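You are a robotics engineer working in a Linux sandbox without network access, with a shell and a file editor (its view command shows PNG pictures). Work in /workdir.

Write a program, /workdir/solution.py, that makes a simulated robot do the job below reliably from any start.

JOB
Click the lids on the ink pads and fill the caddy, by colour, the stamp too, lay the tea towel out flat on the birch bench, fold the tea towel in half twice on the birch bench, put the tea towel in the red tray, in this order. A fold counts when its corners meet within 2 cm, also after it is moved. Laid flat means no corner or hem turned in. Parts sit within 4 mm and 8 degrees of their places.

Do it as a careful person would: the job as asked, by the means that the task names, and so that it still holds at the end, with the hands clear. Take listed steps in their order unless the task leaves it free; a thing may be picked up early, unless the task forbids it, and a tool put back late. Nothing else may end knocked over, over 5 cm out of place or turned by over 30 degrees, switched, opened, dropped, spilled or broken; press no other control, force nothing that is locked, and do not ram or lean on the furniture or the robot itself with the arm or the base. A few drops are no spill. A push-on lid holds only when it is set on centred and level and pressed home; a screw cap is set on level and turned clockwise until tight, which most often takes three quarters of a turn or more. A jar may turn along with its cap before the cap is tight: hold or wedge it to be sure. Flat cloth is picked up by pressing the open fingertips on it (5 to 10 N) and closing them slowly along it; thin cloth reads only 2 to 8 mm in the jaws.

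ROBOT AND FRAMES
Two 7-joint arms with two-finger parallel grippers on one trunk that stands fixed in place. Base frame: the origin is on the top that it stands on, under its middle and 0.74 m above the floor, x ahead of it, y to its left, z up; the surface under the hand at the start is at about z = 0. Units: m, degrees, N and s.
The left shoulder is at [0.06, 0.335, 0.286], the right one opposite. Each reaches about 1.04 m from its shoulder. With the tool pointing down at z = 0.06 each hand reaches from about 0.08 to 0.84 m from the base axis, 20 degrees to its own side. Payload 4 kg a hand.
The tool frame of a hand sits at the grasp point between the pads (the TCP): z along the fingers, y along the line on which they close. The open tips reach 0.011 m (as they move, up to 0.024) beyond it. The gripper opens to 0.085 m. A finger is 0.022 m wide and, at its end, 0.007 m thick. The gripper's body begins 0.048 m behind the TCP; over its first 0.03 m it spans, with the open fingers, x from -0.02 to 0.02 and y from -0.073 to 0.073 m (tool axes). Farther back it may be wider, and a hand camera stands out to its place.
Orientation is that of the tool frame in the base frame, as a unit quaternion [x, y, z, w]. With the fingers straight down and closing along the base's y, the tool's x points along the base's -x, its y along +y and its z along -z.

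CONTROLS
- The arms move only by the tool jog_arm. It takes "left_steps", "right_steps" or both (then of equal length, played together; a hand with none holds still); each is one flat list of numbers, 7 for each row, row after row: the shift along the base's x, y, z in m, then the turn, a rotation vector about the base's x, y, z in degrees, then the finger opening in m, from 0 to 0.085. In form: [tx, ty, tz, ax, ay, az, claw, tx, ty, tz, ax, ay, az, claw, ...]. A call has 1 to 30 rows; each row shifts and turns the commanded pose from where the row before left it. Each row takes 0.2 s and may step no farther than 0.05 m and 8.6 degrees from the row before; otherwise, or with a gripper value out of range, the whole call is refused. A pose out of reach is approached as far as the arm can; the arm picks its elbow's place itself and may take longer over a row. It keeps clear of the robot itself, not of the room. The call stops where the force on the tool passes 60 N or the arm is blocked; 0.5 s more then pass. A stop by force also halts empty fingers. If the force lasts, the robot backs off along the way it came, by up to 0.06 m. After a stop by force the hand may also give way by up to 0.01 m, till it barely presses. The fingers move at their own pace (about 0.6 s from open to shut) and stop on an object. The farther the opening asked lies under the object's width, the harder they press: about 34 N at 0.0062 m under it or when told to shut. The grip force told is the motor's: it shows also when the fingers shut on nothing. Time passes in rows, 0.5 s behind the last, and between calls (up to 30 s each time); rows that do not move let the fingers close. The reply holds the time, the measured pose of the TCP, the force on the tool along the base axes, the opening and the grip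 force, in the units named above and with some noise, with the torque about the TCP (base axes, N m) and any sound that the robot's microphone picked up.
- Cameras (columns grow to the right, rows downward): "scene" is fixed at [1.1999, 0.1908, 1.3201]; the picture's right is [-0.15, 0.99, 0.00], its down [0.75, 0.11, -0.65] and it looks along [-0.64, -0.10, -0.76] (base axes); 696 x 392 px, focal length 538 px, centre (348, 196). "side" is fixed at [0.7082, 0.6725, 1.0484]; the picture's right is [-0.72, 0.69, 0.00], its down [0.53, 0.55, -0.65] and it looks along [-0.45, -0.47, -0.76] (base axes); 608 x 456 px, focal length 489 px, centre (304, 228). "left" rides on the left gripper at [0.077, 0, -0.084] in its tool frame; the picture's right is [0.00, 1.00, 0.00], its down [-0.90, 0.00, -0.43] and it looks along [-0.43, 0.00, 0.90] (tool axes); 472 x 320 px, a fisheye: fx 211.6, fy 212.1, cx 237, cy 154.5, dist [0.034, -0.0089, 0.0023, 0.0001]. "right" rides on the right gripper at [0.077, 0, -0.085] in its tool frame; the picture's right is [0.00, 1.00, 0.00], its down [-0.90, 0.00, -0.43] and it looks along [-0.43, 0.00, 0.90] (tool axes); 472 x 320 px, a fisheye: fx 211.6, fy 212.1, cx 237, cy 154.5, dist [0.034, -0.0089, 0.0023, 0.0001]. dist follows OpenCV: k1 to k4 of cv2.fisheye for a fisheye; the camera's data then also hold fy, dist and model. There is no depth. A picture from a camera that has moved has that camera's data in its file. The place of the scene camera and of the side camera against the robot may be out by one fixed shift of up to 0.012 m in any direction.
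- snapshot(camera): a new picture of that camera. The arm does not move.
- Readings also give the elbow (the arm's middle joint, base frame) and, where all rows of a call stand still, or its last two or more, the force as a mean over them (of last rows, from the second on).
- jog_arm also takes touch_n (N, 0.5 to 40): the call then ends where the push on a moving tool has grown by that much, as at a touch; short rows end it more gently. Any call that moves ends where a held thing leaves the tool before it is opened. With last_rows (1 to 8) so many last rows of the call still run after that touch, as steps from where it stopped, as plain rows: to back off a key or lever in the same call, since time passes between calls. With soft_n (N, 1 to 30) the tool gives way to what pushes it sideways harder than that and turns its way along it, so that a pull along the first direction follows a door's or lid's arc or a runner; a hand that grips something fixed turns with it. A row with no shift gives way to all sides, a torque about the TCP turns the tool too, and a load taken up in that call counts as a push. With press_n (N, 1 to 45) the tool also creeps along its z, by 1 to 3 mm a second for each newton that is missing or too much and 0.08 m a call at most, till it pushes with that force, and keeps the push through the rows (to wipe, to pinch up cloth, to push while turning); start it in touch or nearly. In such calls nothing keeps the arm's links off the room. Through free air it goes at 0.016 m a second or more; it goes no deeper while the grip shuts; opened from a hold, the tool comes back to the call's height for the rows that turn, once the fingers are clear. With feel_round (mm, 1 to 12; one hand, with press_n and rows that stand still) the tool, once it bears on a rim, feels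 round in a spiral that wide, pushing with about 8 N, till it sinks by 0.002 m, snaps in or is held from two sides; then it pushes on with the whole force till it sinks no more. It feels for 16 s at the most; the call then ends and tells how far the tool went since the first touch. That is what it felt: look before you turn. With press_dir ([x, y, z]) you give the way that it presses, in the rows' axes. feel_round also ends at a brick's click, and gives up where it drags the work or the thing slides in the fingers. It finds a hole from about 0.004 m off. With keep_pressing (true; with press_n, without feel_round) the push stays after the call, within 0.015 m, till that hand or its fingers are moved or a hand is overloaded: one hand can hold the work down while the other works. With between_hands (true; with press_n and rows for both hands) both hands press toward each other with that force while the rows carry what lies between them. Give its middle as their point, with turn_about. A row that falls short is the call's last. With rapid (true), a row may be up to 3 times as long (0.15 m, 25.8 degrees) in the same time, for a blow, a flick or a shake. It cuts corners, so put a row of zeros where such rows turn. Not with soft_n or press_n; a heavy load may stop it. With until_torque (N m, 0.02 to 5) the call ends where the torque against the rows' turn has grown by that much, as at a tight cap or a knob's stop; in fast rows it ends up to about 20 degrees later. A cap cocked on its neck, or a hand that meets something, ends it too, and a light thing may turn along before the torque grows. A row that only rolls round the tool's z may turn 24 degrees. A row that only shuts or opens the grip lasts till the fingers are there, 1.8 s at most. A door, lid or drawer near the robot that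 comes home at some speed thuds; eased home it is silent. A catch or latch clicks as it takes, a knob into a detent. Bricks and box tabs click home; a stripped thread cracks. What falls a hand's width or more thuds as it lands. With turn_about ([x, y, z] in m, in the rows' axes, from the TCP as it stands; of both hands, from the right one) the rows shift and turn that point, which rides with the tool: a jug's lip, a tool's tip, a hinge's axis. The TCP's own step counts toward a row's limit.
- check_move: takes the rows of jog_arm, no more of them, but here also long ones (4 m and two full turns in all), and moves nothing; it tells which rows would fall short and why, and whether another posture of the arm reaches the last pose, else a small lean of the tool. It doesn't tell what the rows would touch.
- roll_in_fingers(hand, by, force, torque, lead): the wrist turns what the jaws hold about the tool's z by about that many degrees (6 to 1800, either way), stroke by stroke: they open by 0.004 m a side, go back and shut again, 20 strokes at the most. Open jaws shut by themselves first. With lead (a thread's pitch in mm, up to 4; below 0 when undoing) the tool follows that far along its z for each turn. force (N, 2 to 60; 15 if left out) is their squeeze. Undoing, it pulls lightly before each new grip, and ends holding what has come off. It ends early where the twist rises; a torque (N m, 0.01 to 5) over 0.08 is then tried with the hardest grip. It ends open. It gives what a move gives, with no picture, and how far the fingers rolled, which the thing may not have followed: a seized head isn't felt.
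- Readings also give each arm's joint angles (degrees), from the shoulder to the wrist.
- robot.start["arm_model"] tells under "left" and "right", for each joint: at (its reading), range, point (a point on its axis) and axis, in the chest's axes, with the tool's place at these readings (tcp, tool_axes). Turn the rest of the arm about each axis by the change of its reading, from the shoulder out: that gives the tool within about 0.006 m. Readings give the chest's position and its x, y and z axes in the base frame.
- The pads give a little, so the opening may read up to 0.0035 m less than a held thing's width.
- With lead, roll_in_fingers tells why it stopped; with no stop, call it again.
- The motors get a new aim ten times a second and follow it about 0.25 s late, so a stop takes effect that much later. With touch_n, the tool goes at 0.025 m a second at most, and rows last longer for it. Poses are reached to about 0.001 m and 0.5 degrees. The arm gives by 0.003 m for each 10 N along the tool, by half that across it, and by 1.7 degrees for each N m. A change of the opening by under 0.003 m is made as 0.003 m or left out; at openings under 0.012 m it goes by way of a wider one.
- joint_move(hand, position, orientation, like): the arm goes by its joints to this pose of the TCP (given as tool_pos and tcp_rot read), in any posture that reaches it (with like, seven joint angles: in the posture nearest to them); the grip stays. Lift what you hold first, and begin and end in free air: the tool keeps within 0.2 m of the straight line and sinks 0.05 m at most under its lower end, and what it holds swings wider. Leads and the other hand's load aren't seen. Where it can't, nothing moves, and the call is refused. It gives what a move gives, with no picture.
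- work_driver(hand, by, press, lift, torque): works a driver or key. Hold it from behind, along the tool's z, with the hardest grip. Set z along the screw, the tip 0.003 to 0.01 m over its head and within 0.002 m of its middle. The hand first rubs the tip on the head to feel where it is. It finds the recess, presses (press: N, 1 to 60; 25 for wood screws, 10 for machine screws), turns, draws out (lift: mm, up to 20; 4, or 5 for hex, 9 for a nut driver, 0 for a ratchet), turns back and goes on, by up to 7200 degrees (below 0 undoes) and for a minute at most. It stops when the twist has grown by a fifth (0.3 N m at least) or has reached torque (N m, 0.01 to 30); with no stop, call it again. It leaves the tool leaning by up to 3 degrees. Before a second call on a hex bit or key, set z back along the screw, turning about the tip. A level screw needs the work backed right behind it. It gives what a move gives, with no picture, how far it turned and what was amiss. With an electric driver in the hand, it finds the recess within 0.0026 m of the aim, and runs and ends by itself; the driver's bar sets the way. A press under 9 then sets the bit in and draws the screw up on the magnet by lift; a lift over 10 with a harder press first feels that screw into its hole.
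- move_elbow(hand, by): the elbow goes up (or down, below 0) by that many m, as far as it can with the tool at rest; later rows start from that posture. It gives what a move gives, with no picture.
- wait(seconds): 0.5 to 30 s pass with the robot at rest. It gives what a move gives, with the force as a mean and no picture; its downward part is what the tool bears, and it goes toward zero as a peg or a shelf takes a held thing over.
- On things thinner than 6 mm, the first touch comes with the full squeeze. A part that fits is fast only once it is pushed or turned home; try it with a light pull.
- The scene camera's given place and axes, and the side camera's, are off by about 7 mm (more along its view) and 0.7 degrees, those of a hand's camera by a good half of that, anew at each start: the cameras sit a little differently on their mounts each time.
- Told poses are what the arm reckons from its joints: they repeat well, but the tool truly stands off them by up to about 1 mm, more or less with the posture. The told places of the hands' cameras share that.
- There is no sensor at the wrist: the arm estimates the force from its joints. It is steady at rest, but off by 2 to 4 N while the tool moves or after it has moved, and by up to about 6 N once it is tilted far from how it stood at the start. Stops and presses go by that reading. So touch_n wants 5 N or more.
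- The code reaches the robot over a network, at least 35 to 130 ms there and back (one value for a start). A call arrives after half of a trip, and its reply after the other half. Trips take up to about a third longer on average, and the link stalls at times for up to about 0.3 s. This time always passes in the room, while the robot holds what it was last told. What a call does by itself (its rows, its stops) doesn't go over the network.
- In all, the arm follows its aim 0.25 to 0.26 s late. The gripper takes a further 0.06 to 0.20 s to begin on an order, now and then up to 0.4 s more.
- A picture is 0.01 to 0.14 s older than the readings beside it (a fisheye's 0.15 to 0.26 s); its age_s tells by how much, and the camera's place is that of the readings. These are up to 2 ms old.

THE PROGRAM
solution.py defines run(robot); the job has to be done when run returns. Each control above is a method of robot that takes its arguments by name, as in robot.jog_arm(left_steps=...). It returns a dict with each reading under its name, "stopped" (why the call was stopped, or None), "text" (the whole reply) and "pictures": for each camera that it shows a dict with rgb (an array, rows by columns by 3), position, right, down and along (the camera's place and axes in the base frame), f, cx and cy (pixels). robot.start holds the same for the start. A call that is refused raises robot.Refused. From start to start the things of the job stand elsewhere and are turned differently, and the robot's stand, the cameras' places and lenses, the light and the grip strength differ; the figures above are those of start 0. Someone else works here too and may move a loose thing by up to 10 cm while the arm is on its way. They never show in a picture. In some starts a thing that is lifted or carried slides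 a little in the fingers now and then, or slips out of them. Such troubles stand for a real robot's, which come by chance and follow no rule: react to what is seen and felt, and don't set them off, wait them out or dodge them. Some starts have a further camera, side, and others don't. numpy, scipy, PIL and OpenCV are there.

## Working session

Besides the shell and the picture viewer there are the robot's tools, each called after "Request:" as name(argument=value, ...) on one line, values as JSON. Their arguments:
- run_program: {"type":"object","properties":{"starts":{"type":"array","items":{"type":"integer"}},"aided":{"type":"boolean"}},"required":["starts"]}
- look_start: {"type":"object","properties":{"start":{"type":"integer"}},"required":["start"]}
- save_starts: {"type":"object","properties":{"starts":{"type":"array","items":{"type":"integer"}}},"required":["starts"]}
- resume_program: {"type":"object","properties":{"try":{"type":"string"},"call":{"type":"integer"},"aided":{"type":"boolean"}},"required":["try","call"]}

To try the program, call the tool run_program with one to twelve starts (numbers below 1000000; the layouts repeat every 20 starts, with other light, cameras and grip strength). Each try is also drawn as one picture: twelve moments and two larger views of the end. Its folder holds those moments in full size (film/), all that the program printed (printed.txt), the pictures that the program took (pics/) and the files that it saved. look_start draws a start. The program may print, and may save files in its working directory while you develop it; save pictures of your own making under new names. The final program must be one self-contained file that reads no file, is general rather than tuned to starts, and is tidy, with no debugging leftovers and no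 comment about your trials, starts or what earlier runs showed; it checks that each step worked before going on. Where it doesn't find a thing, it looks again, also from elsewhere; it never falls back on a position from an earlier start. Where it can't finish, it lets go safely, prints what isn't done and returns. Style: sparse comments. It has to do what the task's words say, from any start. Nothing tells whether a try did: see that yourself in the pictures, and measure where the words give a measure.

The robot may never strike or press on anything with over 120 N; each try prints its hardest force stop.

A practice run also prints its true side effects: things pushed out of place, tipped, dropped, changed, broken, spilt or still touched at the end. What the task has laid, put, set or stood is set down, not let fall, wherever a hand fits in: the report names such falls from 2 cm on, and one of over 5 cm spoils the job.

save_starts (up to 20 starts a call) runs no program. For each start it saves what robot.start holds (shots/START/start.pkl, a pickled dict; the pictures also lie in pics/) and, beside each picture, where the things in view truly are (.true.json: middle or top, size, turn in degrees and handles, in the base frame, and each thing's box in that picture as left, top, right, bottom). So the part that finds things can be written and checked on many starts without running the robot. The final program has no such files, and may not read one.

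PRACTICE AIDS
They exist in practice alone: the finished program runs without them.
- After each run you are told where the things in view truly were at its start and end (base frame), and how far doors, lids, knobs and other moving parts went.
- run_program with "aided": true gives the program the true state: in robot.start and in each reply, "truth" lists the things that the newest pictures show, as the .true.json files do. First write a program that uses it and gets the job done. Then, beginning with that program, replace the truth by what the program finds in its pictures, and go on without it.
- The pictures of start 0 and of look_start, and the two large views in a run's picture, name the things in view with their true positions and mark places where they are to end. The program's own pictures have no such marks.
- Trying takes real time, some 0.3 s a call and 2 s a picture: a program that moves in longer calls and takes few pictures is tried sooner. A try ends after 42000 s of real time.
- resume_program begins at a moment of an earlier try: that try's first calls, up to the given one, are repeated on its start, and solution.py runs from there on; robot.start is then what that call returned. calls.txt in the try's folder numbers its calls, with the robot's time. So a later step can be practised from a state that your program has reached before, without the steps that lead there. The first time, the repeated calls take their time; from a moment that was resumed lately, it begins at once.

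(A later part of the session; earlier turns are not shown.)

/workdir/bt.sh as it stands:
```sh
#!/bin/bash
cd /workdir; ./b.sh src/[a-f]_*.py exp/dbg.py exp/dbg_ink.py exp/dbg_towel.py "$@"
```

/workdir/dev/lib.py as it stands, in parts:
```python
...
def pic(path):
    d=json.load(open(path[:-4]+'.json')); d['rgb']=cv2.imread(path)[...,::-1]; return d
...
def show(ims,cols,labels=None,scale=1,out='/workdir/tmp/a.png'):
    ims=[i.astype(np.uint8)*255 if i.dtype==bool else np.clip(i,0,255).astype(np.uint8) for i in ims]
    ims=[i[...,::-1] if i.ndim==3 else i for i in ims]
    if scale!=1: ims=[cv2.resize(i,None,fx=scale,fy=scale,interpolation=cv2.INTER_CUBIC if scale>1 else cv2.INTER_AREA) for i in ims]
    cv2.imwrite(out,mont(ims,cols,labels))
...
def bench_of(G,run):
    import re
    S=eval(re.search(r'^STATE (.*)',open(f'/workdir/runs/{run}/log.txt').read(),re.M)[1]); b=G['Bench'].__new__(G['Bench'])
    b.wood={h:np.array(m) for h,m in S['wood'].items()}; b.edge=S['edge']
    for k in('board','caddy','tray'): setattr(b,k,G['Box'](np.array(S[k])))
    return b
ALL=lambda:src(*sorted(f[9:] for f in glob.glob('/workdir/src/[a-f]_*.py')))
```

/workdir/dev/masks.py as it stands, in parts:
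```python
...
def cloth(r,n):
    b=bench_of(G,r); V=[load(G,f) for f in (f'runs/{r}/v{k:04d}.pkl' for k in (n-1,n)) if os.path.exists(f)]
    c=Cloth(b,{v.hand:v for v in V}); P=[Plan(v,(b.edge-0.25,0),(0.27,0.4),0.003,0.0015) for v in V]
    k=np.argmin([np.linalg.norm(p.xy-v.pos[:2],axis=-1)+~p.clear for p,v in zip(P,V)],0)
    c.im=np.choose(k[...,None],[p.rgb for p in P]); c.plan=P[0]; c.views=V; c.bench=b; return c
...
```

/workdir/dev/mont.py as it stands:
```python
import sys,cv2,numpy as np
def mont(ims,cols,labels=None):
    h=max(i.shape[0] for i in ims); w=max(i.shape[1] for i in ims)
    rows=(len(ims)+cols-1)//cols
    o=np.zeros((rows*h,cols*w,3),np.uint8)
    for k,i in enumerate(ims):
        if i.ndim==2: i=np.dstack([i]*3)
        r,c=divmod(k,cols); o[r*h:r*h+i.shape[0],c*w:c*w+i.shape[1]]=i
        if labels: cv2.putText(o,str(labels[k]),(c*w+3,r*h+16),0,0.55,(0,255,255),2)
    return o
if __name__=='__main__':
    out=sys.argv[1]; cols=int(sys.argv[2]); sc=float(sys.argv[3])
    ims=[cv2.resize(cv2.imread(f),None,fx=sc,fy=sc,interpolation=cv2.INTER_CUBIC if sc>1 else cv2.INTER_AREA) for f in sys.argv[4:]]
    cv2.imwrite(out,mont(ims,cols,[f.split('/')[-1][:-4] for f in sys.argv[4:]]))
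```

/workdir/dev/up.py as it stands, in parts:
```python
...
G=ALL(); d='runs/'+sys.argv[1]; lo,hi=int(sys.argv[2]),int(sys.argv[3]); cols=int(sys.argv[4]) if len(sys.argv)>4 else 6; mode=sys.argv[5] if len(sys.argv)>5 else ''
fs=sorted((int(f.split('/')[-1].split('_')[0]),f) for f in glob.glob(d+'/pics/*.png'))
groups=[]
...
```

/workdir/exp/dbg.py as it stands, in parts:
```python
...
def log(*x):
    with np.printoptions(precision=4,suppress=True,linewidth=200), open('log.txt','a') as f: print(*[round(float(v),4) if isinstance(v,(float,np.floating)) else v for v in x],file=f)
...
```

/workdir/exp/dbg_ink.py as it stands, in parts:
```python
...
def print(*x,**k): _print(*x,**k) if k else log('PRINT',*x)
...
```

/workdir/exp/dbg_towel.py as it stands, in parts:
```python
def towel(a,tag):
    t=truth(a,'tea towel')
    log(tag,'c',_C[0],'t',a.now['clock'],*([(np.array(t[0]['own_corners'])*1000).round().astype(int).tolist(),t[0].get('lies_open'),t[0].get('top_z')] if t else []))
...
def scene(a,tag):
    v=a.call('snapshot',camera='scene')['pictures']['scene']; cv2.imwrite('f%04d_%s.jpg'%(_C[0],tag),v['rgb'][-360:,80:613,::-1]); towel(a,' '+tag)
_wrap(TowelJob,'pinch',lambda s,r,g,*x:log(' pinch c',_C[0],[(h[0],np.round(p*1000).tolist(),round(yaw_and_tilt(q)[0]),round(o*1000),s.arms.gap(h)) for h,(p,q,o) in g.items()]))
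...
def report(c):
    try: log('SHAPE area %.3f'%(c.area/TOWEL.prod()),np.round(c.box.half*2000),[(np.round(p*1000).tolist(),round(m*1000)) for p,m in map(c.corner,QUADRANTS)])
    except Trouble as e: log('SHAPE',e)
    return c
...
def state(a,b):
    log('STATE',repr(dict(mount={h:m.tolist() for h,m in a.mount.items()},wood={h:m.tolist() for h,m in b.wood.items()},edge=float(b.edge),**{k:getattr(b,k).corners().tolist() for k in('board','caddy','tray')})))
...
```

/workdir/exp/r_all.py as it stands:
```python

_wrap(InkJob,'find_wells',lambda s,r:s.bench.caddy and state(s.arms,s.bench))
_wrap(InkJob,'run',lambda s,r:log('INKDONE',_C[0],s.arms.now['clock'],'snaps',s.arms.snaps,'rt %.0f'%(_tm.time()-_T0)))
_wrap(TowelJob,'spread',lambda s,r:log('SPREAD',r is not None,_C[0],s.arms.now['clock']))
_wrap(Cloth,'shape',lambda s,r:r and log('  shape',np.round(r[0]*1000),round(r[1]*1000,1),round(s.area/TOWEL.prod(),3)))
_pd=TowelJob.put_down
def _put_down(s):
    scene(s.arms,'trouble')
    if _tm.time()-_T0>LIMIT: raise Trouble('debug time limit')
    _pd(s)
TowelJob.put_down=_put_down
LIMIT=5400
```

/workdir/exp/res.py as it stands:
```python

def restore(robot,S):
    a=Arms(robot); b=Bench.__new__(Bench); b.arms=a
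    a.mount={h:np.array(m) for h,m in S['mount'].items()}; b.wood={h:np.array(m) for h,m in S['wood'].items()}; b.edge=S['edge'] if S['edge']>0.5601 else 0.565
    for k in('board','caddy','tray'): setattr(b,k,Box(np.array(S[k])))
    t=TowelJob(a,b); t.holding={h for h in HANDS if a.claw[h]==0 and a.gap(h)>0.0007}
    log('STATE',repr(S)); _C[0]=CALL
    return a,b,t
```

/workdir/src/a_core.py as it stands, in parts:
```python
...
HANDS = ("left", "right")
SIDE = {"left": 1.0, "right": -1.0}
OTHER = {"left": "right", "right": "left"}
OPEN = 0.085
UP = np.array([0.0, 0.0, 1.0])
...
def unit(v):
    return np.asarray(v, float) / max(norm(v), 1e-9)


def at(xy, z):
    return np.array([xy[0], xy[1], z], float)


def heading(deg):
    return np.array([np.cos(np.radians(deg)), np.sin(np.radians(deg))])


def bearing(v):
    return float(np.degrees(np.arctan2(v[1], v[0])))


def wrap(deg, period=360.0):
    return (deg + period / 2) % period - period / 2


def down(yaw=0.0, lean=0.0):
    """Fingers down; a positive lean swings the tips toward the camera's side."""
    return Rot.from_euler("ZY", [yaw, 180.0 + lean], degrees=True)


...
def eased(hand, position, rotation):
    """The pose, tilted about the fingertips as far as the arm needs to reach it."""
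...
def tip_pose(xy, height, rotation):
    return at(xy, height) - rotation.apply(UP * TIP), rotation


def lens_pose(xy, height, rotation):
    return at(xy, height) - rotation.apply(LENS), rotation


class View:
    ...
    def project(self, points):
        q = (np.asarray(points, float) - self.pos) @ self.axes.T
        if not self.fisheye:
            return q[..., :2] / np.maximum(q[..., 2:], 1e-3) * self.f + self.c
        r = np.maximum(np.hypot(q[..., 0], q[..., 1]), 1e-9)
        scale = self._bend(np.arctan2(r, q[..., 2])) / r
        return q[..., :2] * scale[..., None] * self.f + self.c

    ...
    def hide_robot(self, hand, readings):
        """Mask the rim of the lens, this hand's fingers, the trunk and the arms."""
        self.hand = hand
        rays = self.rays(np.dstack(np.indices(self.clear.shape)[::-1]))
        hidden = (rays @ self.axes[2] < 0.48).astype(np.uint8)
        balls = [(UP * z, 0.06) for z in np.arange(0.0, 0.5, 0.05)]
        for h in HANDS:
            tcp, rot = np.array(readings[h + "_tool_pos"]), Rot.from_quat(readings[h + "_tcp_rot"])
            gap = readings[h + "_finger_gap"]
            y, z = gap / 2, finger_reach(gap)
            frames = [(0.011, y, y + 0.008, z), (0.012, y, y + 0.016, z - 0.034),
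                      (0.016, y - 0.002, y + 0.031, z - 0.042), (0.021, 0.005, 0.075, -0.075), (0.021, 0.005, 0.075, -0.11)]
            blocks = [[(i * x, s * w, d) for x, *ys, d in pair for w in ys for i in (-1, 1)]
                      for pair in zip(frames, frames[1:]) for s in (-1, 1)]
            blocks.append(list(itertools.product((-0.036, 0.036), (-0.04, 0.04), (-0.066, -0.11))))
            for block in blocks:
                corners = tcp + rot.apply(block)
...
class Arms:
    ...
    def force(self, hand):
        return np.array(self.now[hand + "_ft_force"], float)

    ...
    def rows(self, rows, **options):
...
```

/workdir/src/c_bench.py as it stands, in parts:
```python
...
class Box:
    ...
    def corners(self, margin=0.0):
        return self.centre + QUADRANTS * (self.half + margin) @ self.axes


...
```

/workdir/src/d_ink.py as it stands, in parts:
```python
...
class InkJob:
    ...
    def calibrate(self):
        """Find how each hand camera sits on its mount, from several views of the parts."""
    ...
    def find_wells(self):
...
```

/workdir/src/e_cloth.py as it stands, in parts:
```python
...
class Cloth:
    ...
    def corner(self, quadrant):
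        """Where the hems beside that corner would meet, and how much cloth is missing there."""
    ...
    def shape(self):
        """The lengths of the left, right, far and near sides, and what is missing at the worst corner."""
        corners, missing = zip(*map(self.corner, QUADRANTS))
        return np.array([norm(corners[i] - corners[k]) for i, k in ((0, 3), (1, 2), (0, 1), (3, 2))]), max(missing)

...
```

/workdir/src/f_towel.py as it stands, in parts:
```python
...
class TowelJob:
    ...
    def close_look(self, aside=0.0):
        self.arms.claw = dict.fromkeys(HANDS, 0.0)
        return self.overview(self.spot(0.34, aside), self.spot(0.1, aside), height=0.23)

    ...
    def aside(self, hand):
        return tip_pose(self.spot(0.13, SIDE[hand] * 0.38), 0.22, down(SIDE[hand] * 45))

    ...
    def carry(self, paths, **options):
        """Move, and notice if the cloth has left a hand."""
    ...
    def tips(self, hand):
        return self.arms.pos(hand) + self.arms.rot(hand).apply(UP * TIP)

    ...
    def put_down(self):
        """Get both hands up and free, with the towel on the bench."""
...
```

View /workdir/tmp/a.png

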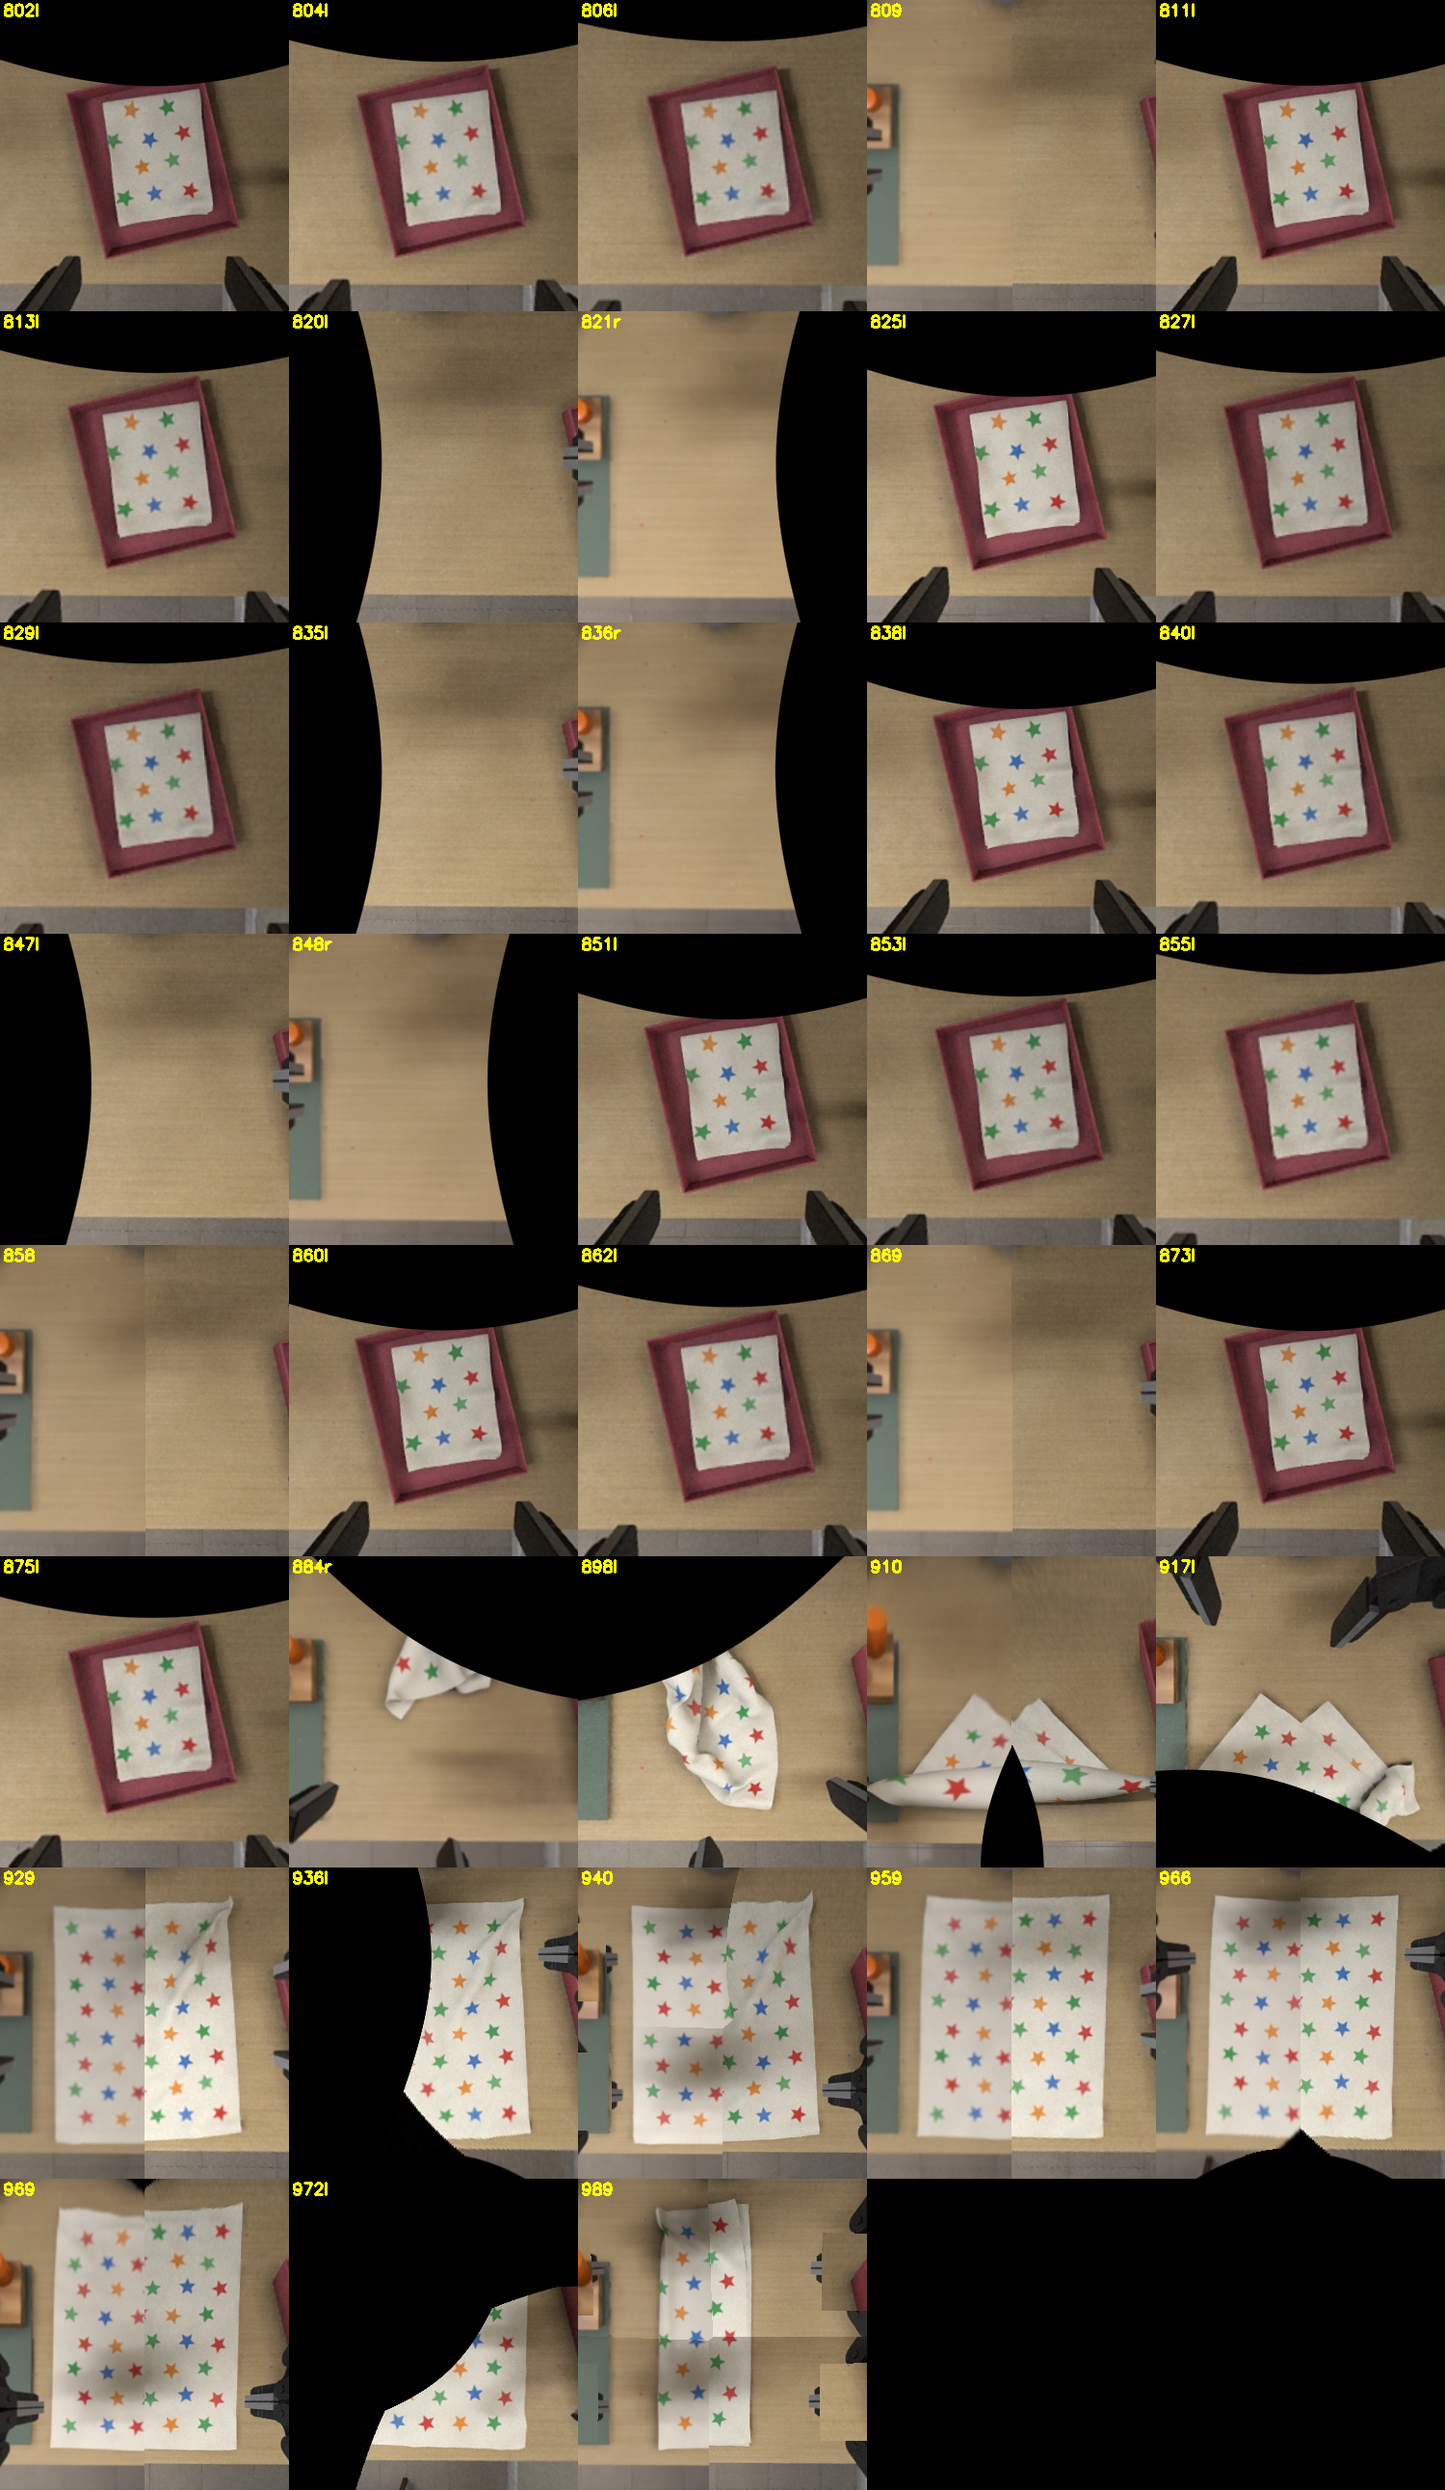

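```bash
cd /workdir && python3 dev/up.py 064_start103 990 1045 6; ls runs/064_start103/pics | grep '^10.*png' | tr '\n' ' '; tail -52 runs/064_start103/calls.txt | awk '{printf "%s:%s:%s ", $1,$2,substr($4,1,4)}'; tail -3 runs/064_start103/printed.txt
```

```text
11
1002_left.png 1003_right.png 1008_left.png 1009_right.png 1012_left.png 1016_left.png 101_right.png 1031_left.png 1033_left.png 1036_right.png 1038_right.png 1040_right.png 1042_right.png 104_right.png 108_right.png 927:1652.5:jog_ 928:1654.5:jog_ 929:1659.2:jog_ 930:1661.6:jog_ 931:1663.0:jog_ 932:1665.4:jog_ 933:1673.2:jog_ 934:1676.3:jog_ 935:1679.6:move 936:1683.8:jog_ 937:1688.8:jog_ 938:1688.9:snap 939:1689.0:snap 940:1693.4:jog_ 941:1694.4:jog_ 942:1696.2:jog_ 943:1698.8:jog_ 944:1698.8:snap 945:1698.9:snap 946:1701.6:jog_ 947:1704.2:jog_ 948:1704.2:snap 949:1705.5:jog_ 950:1709.0:jog_ 951:1709.0:snap 952:1715.7:jog_ 953:1718.1:jog_ 954:1723.2:jog_ 955:1724.4:jog_ 956:1729.2:jog_ 957:1731.6:jog_ 958:1733.0:jog_ 959:1735.5:jog_ 960:1743.2:jog_ 961:1746.2:jog_ 962:1753.6:jog_ 963:1754.6:jog_ 964:1757.7:jog_ 965:1762.3:jog_ 966:1762.3:snap 967:1763.8:jog_ 968:1763.8:snap 969:1766.9:jog_ 970:1768.8:jog_ 971:1768.9:snap 972:1771.5:jog_ 973:1771.6:snap 974:1773.6:jog_ 975:1773.7:snap 976:1776.3:jog_ 977:1776.3:snap 978:1779.7:jog_ Trying again: the tea towel is not in sight.
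Trying again: the tea towel is not in sight.
The caddy is filled and the tea towel lies folded in the tray.
```

View /workdir/tmp/a.png

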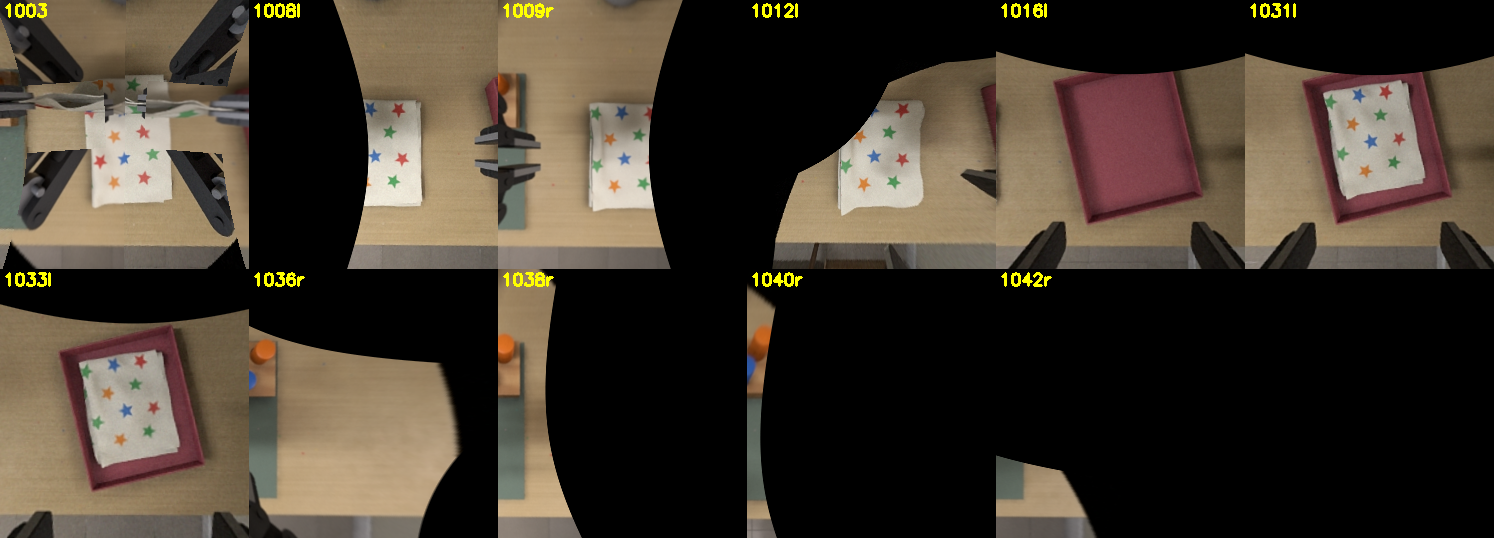

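```bash
cd /workdir && python3 dev/up.py 064_start101 280 1500 8 both
```

```text
41
```

View /workdir/tmp/a.png

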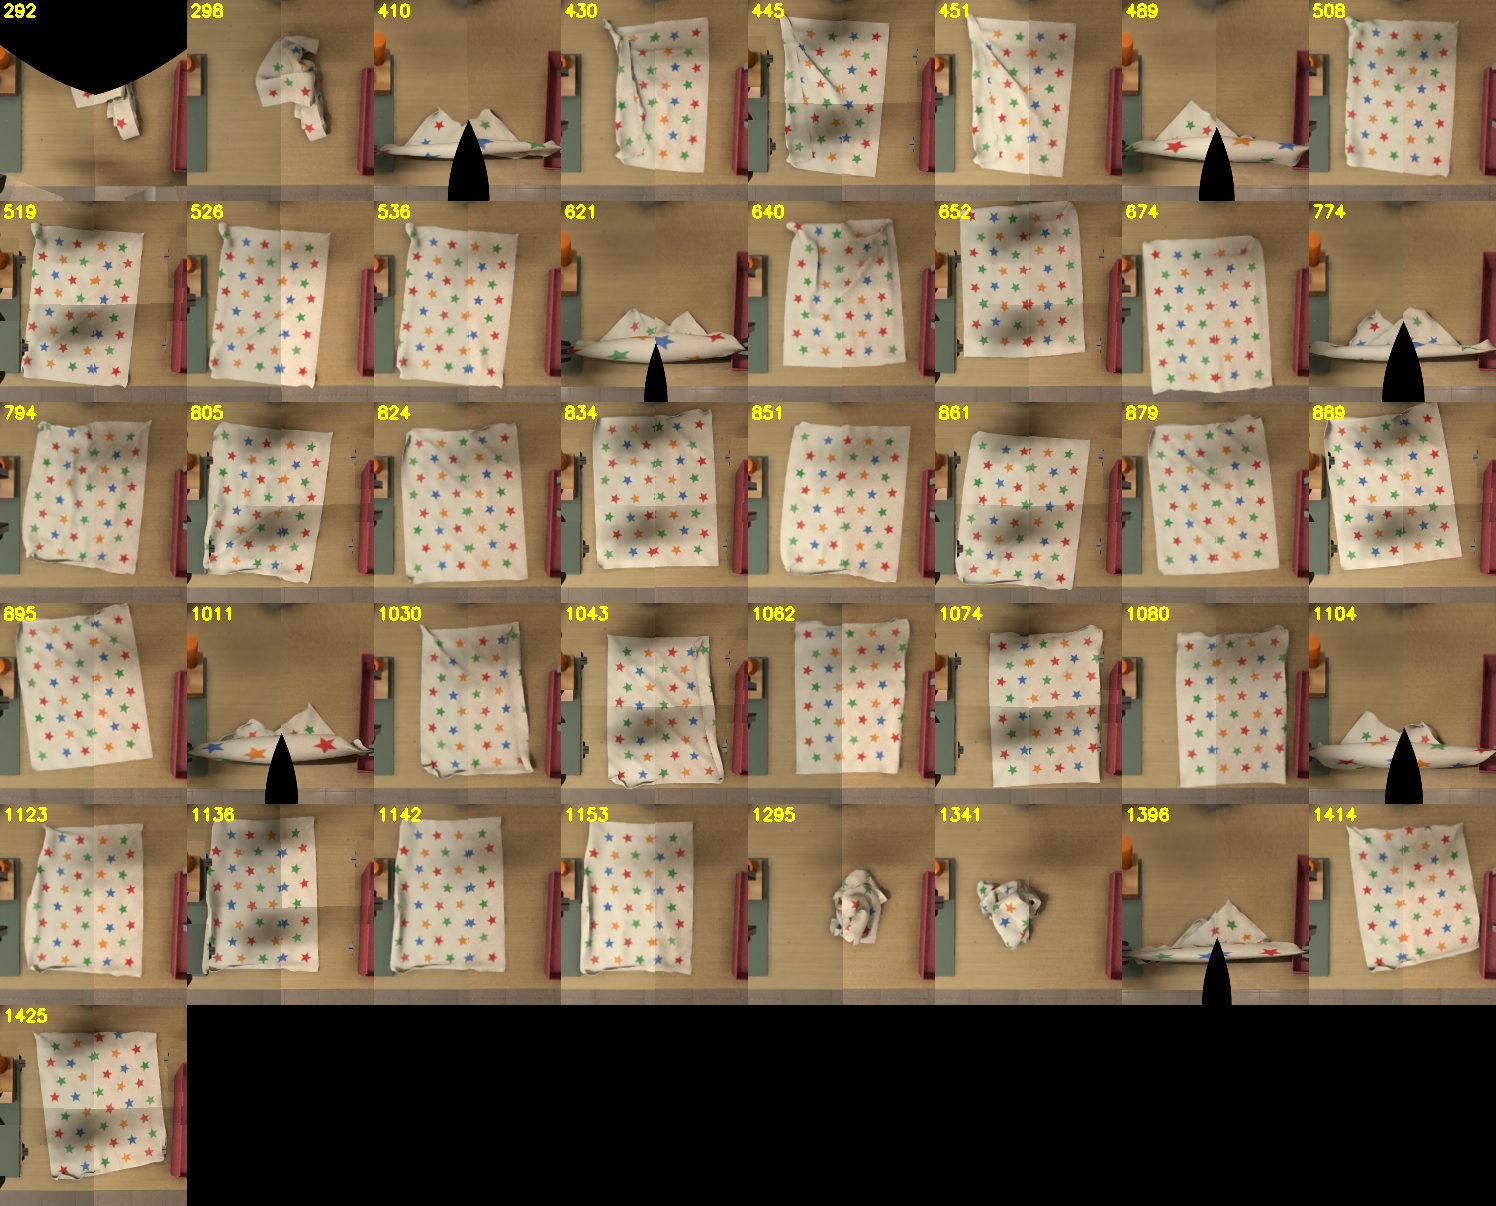

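```bash
cd /workdir && ls runs/064_start101/pics | grep png | sort -n | awk -F_ '$1>420 && $1<530 || $1>635 && $1<680 || $1>790 && $1<865 || $1>1120 && $1<1140' | tr '\n' ' '; cat > dev/raw.py <<'E'
import sys; sys.path.insert(0,'dev')
from lib import *
d='runs/'+sys.argv[1]; fs=[glob.glob(f'{d}/pics/{int(n):03d}_*.png')[0] for n in sys.argv[3:]]
show([pic(f)['rgb'] for f in fs],int(sys.argv[2]),sys.argv[3:])
E
python3 dev/raw.py 064_start101 3 445 519 649 805 861 1136
```

```text
429_left.png 430_right.png 441_left.png 442_right.png 444_left.png 445_right.png 448_left.png 450_left.png 451_right.png 462_left.png 476_right.png 488_left.png 489_right.png 495_left.png 507_left.png 508_right.png 515_left.png 516_right.png 518_left.png 519_right.png 522_left.png 525_left.png 526_right.png 639_left.png 640_right.png 648_left.png 649_right.png 651_left.png 652_right.png 669_left.png 673_left.png 674_right.png 793_left.png 794_right.png 801_left.png 802_right.png 804_left.png 805_right.png 823_left.png 824_right.png 830_left.png 831_right.png 833_left.png 834_right.png 850_left.png 851_right.png 857_left.png 858_right.png 860_left.png 861_right.png 1122_left.png 1123_right.png 1132_left.png 1133_right.png 1135_left.png 1136_right.png 1139_left.png 
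```

View /workdir/tmp/a.png

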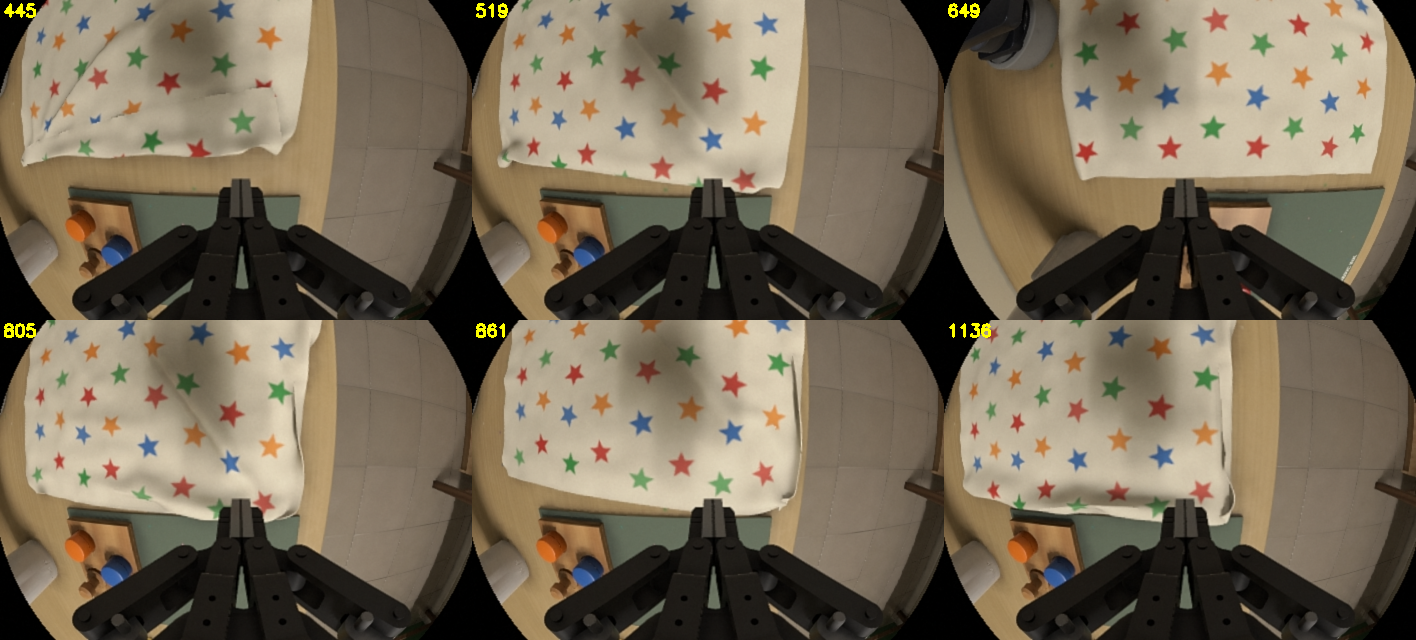

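```bash
cd /workdir && cat br.sh; cat exp/restore.py 2>/dev/null; cat > dev/state.py <<'E'
# state.py RUN_startK [pic numbers]: rebuild STATE from the pictures of an unaided try
import sys,os; sys.path.insert(0,'dev')
from lib import *
G=ALL(); d='runs/'+sys.argv[1]; Rot=G['Rot']
fs=[f for n,f in sorted((int(f.split('/')[-1].split('_')[0]),f) for f in glob.glob(d+'/pics/*.png')) if n]
snaps=[l.split()[:2] for l in open(d+'/calls.txt') if 'snapshot' in l]
print({int(f.split('/')[-1].split('_')[0]):s for f,s in zip(fs,snaps) if f.split('/')[-1].split('_')[0] in sys.argv[2:]})
class A:
    claw={}; mount={h:np.zeros(6) for h in G['HANDS']}
    def go(s,*a,**k): pass
    def look(s,h):
        f=fs.pop(0); assert h in f,f
        v=G['View'](pic(f),s.mount[h]); R=Rot.align_vectors(v.told[1:],[[0,1,0],[-.9,0,-.43],[-.43,0,.9]])[0]; o=G['OTHER'][h]
        v.hide_robot(h,{h+'_tool_pos':v.told[0]-R.apply(G['LENS']),h+'_tcp_rot':R.as_quat(),h+'_finger_gap':0.085,o+'_tool_pos':[0,0,3],o+'_tcp_rot':[0,1,0,0],o+'_finger_gap':0.085,o+'_elbow':[0,0,4]}); return v
if not os.path.exists(d+'/log.txt'):
    a=A(); b=G['Bench'](a); i=G['InkJob'](a,b); i.calibrate(); i.find_wells()
    open(d+'/log.txt','w').write('STATE '+repr(dict(mount={h:m.tolist() for h,m in a.mount.items()},wood={h:m.tolist() for h,m in b.wood.items()},edge=0.5635,**{k:getattr(b,k).corners().tolist() for k in('board','caddy','tray')}))+'\n'); print(a.mount,b.edge)
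E
python3 dev/state.py 064_start101 445 519 652 805 1136; python3 dev/state.py 064_start103 1016; grep -h EDGE runs/063*/log.txt | cut -c1-12 | tr '\n' ' '
```

```text
#!/bin/bash
# br.sh RUN CALL script
cd /workdir; (echo; echo "CALL=$2"; grep -m1 ^STATE runs/$1/log.txt | sed 's/^STATE /STATE=/') > tmp/state.py; ./bt.sh exp/res.py tmp/state.py $3
{445: ['395', '725.7'], 519: ['466', '882.3'], 652: ['593', '1167.8'], 805: ['742', '1508.0'], 1136: ['1065', '2271.7']}
{'left': array([-0.002 , -0.003 , -0.0024,  0.0042, -0.0037, -0.0021]), 'right': array([-0.0014, -0.0009, -0.003 , -0.003 ,  0.0022,  0.0031])} 0.5660000000000001
{1016: ['951', '1709.0']}
{'left': array([-0.0007,  0.0019,  0.0012, -0.0052,  0.0002, -0.0001]), 'right': array([-0.0031, -0.001 , -0.0036,  0.005 ,  0.0026,  0.0036])} 0.56
EDGE 0.5633  EDGE 0.563 t EDGE 0.562 t EDGE 0.563 t EDGE 0.5625  EDGE 0.5617  EDGE 0.5628  EDGE 0.5637  EDGE 0.564 t EDGE 0.563 t 
```

```bash
cd /workdir && cat exp/res.py bt.sh; cat > exp/r_iron.py <<'E'

def iron(s,cloth,hand,targets,z=0.001,start=0.07):
    arms,other=s.arms,OTHER[hand]
    pin=cloth.box.centre+cloth.box.axes[1]*SIDE[other]*0.07
    arms.claw=dict.fromkeys(HANDS,0.0)
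    paths=[]
    for c in targets:
        outward=unit(c-pin)
        yaw=min((bearing(outward)+k for k in (0,90,180,270)),key=lambda y:abs(wrap(y-SIDE[hand]*190)))
        ground=max(s.bench.ground(c+outward*along,0.015) for along in (-start,-0.02,0.012))
        for along,h in ((-start-0.005,0.05),(-start,z+0.002),(-start+0.005,z),(0.012,z),(0.012,0.05)):
            rotation=eased(hand,*tip_pose(c+outward*along,h,down(yaw)))[1]
            paths.append(tip_pose(c+outward*along,ground+h+np.abs(rotation.as_matrix()[2,:2])@[0.011,0.007],rotation))
    s.carry({hand:paths[:1],other:[tip_pose(pin,0.05,down(SIDE[other]*250))]})
    s.carry({other:[tip_pose(pin,0.006,down(SIDE[other]*250))]},speed=0.08)
    arms.rows({other:[np.zeros(7)]*6},press_n=15,keep_pressing=True)
    log('  pin',arms.force(other),s.tips(other))
    for i in range(0,len(paths),5):
        s.carry({hand:paths[i:i+1]})
        s.carry({hand:paths[i+1:i+4]},speed=0.06); log('  stroke',arms.force(hand),s.tips(hand),arms.force(other))
        s.carry({hand:paths[i+4:i+5]},speed=0.1)
    s.carry({other:[(arms.aim[other][0]+UP*0.06,None)]})
    return report(s.close_look())
def run(robot):
    a,b,t=restore(robot,STATE)
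    try:
        c=report(t.close_look())
        for z in (0.003,0.001,0.0):
            c=iron(t,c,'right',[c.corner([1,-1])[0],c.corner([-1,-1])[0]],z); c.shape()
    except Trouble as e: log('TROUBLE',e); scene(a,'trouble')
    t.put_down()
E
./br.sh 064_start101 742 "exp/r_all.py exp/r_iron.py"
```

```text
def restore(robot,S):
    a=Arms(robot); b=Bench.__new__(Bench); b.arms=a
    a.mount={h:np.array(m) for h,m in S['mount'].items()}; b.wood={h:np.array(m) for h,m in S['wood'].items()}; b.edge=S['edge'] if S['edge']>0.5601 else 0.565
    for k in('board','caddy','tray'): setattr(b,k,Box(np.array(S[k])))
    t=TowelJob(a,b); t.holding={h for h in HANDS if a.claw[h]==0 and a.gap(h)>0.0007}
    log('STATE',repr(S)); _C[0]=CALL
    return a,b,t
#!/bin/bash
cd /workdir; ./b.sh src/[a-f]_*.py exp/dbg.py exp/dbg_ink.py exp/dbg_towel.py "$@"
```

Request:
resume_program(try="064_start101", call=742, aided=true)

```text
start 101: the program ran to its end; ended at 1619 s after 61 calls; force stops 0; side effects: none; picture: runs/065_start101/film.png
truly, at the start (base frame, m): round ink pad middle [0.352, -0.387, 0.02], turned 90.0 degrees; round ink pad middle [0.418, -0.243, 0.02], turned 90.0 degrees; round ink pad middle [0.477, -0.273, 0.02], turned -159.0 degrees; round ink pad middle [0.36, -0.199, 0.019], turned -11.0 degrees; star stamp middle [0.418, -0.315, 0.031], turned 90.0 degrees; ink pad lid middle [0.478, -0.195, 0.012], turned -179.0 degrees; ink pad lid middle [0.419, -0.434, 0.012], turned 88.0 degrees; ink pad lid middle [0.352, -0.315, 0.014], turned -90.0 degrees; ink pad lid middle [0.504, -0.419, 0.014], turned -65.0 degrees; tea towel middle [0.295, 0.058, 0.016], its own corners [[0.386, 0.121, 0.001], [0.315, 0.056, 0.001],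 [0.2, 0.095, 0.002], [0.343, -0.049, 0.001]], 24% lying open; birch bench top [0.165, 0.03, 0.0], turned 90.0 degrees; towel tray top [0.386, 0.328, 0.004], turned 87.0 degrees; red tray middle [0.386, 0.328, 0.018], turned 87.0 degrees; ink board middle [0.36, -0.315, 0.003], turned 90.0 degrees; ink caddy middle [0.258, -0.315, 0.013], turned 90.0 degrees
truly, at the end (base frame, m): round ink pad middle [0.286, -0.348, 0.026], turned 100.0 degrees; round ink pad middle [0.286, -0.282, 0.026], turned 121.0 degrees; round ink pad middle [0.232, -0.381, 0.026], turned -108.0 degrees; round ink pad middle [0.232, -0.249, 0.026], turned 40.0 degrees; star stamp middle [0.232, -0.316, 0.037], turned 90.0 degrees; ink pad lid middle [0.286, -0.348, 0.04], turned -109.0 degrees; ink pad lid middle [0.286, -0.282, 0.04], turned 177.0 degrees; ink pad lid middle [0.232, -0.381, 0.04], turned -30.0 degrees; ink pad lid middle [0.232, -0.249, 0.04], turned -12.0 degrees; tea towel middle [0.334, -0.058, 0.005], its own corners [[0.129, 0.115, 0.007], [0.143, -0.162, 0.001], [0.491, -0.206, 0.012], [0.551, 0.048, 0.009]], 79% lying open; birch bench top [0.165, 0.03, 0.0], turned 90.0 degrees; towel tray top [0.386, 0.328, 0.004], turned 87.0 degrees; red tray middle [0.386, 0.328, 0.018], turned 87.0 degrees; ink board middle [0.36, -0.315, 0.003], turned 90.0 degrees; ink caddy middle [0.258, -0.315, 0.013], turned 90.0 degrees
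```

```bash
cd /workdir; tail -n +2 runs/065_start101/log.txt | cut -c1-220; cat dev/pl.py; python3 dev/pl.py 4 0.75 065 101:0-2000
```

```text
 see c 748 t 1512.7 [[134, 141, 9], [120, -164, 1], [486, -194, 6], [553, 70, 6]] 0.88 0.023
SHAPE area 0.888 [428. 327.] [([565.0, 73.0], 10), ([530.0, -200.0], 7), ([98.0, -181.0], 13), ([134.0, 141.0], -5)]
 elbow 750 r 0.022 [ 0.25 -0.13  0.6 ] [ 0.27 -0.18  0.62] 1.6
 elbow 751 l 0.063 [0.09 0.03 0.58] [0.18 0.13 0.64] 2.2
  pin [-2.1  1.7 14.1] [0.3346 0.0246 0.0018]
  stroke [-0.9  2.8  0.2] [ 0.5373 -0.2089  0.0084] [-0.4  1.9 14. ]
  stroke [ 1.3  1.2 -0.4] [ 0.0907 -0.1891  0.0071] [-1.   2.7 15.6]
   miss 760 left [-1.0, 1.0, -4.0] [1.5 0.8 2. ]
   miss 761 left [-1.0, 1.0, -5.0] [1.9 0.4 3.9]
 see c 766 t 1548.5 [[134, 131, 8], [146, -179, 1], [515, -178, 9], [551, 42, 5]] 0.82 0.028
SHAPE area 0.821 [423. 330.] [([563.0, 44.0], 9), ([528.0, -183.0], 0), ([126.0, -197.0], 13), ([134.0, 131.0], -4)]
  shape [438. 403. 230. 328.] 13.4 0.821
 elbow 768 r 0.026 [ 0.24 -0.12  0.6 ] [ 0.27 -0.18  0.62] 1.7
  pin [ 2.   4.  13.9] [0.3384 0.0246 0.002 ]
  stroke [ 1.9  1.8 -0.8] [ 0.537  -0.1918  0.0064] [ 2.   3.9 13.7]
  stroke [2.7 2.1 1.8] [ 0.1178 -0.2048  0.0047] [ 0.3  3.3 16.3]
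   miss 777 left [-1.0, 1.0, -4.0] [0.8 0.4 3.6]
   miss 778 left [-1.0, 2.0, -4.0] [1.7 0.4 1.9]
 see c 783 t 1582.2 [[123, 104, 8], [132, -199, 1], [494, -201, 11], [549, 51, 7]] 0.83 0.029
SHAPE area 0.828 [429. 331.] [([557.0, 53.0], 7), ([522.0, -201.0], 6), ([107.0, -225.0], 23), ([122.0, 103.0], -4)]
  shape [437. 416. 256. 328.] 23.2 0.828
 elbow 785 r 0.021 [ 0.24 -0.13  0.61] [ 0.26 -0.18  0.62] 1.5
 elbow 786 l 0.02 [0.15 0.1  0.62] [0.16 0.11 0.63] 1.2
  pin [-0.6  4.2 16.2] [0.3324 0.0097 0.0018]
  stroke [-2.1  4.5  5.7] [ 0.5301 -0.2091  0.0079] [-0.4  2.3 13.7]
  stroke [ 1.9  1.1 -0.8] [ 0.0986 -0.2342  0.0055] [-1.3  2.9 15.9]
   miss 795 left [-1.0, 1.0, -5.0] [1.4 1.  3.9]
   miss 796 left [-1.0, 1.0, -5.0] [3.1 1.2 5.6]
 see c 801 t 1617.0 [[129, 115, 7], [143, -162, 1], [491, -206, 12], [551, 48, 9]] 0.79 0.026
SHAPE area 0.788 [428. 307.] [([558.0, 51.0], 6), ([527.0, -200.0], 4), ([119.0, -176.0], 15), ([131.0, 114.0], -2)]
  shape [432. 408. 253. 291.] 15.4 0.788
 trouble c 802 t 1617.0 [[129, 115, 7], [143, -162, 1], [491, -206, 12], [551, 48, 9]] 0.79 0.026
# pl.py cols scale run:call ... or run:a-b
import sys,glob,cv2; sys.path.insert(0,'dev'); from mont import mont
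ims=[];lab=[];run=sys.argv[3]
for a in sys.argv[4:]:
    s,c=a.split(':'); lo,hi=(c.split('-')*2)[:2]
    for f in sorted(glob.glob(f'runs/{run}_start{s}/f0*.jpg')):
        n=int(f.split('/')[-1][1:5])
        if int(lo)<=n<=int(hi): ims.append(cv2.resize(cv2.imread(f),None,fx=float(sys.argv[2]),fy=float(sys.argv[2]),interpolation=cv2.INTER_AREA)); lab.append(f'{s}:{n}')
cv2.imwrite('tmp/a.png',mont(ims,int(sys.argv[1]),lab))
```

View /workdir/tmp/a.png

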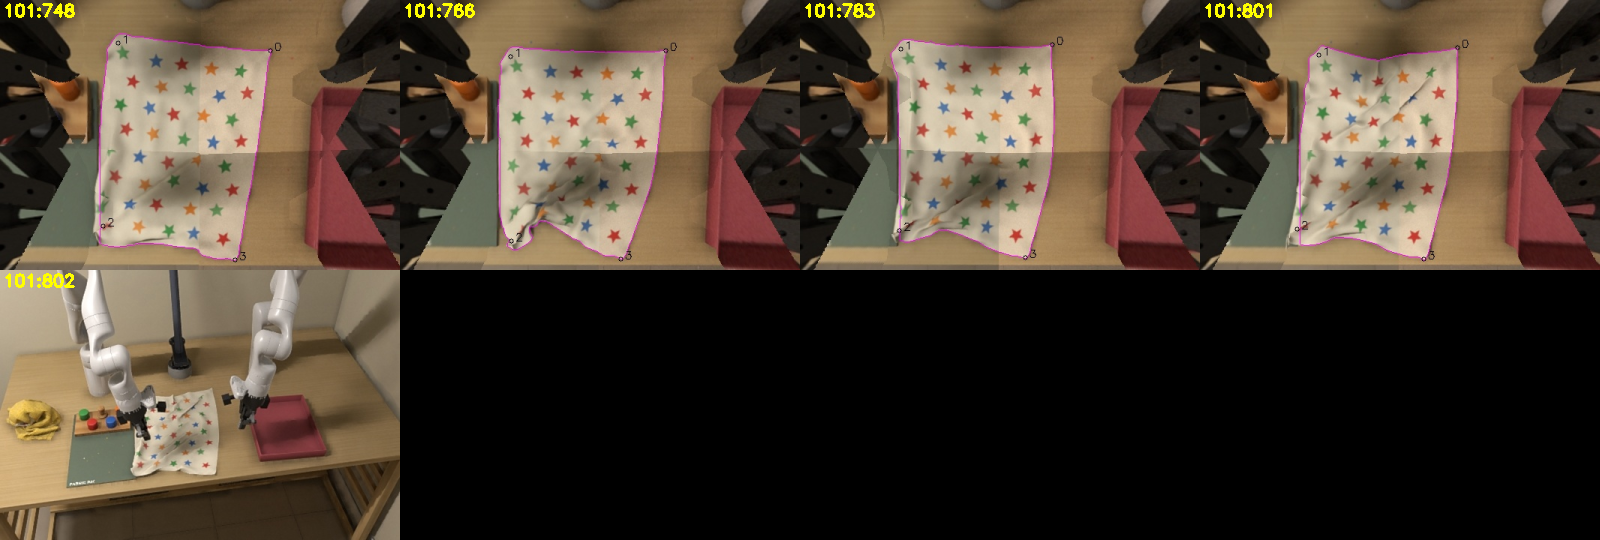

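```bash
cd /workdir && uptime; cat > exp/r_close.py <<'E'

def closeup(t,hand,xy,yaws,tag):
    a=t.arms; a.claw[hand]=OPEN; ims=[]
    a.go({OTHER[hand]:[t.aside(OTHER[hand])]})
    for yaw in yaws:
        a.go({hand:[lens_pose(xy-0.06*heading(yaw),0.14,down(yaw,-10))]},settle=2)
        v=a.look(hand); u=np.int32(v.project(at(xy,0.005)))
        ims.append(cv2.resize(cv2.getRectSubPix(np.uint8(v.rgb),(160,160),tuple(map(float,u))),None,fx=3,fy=3,interpolation=cv2.INTER_CUBIC)[...,::-1])
    cv2.imwrite('f%04d_%s.jpg'%(_C[0],tag),np.hstack(ims)); towel(a,tag)
E
cat > exp/r_c1.py <<'E'
def run(robot):
    a,b,t=restore(robot,STATE)
    closeup(t,'right',np.array([0.5,-0.18]),(-45,-160,-280),'far')
    closeup(t,'right',np.array([0.13,-0.15]),(-135,-180,-225),'near')
E
./br.sh 064_start101 742 "exp/r_all.py exp/r_close.py exp/r_c1.py"
```

```text
 08:18:26 up 11:50,  0 users,  load average: 0.09, 0.07, 0.02
```

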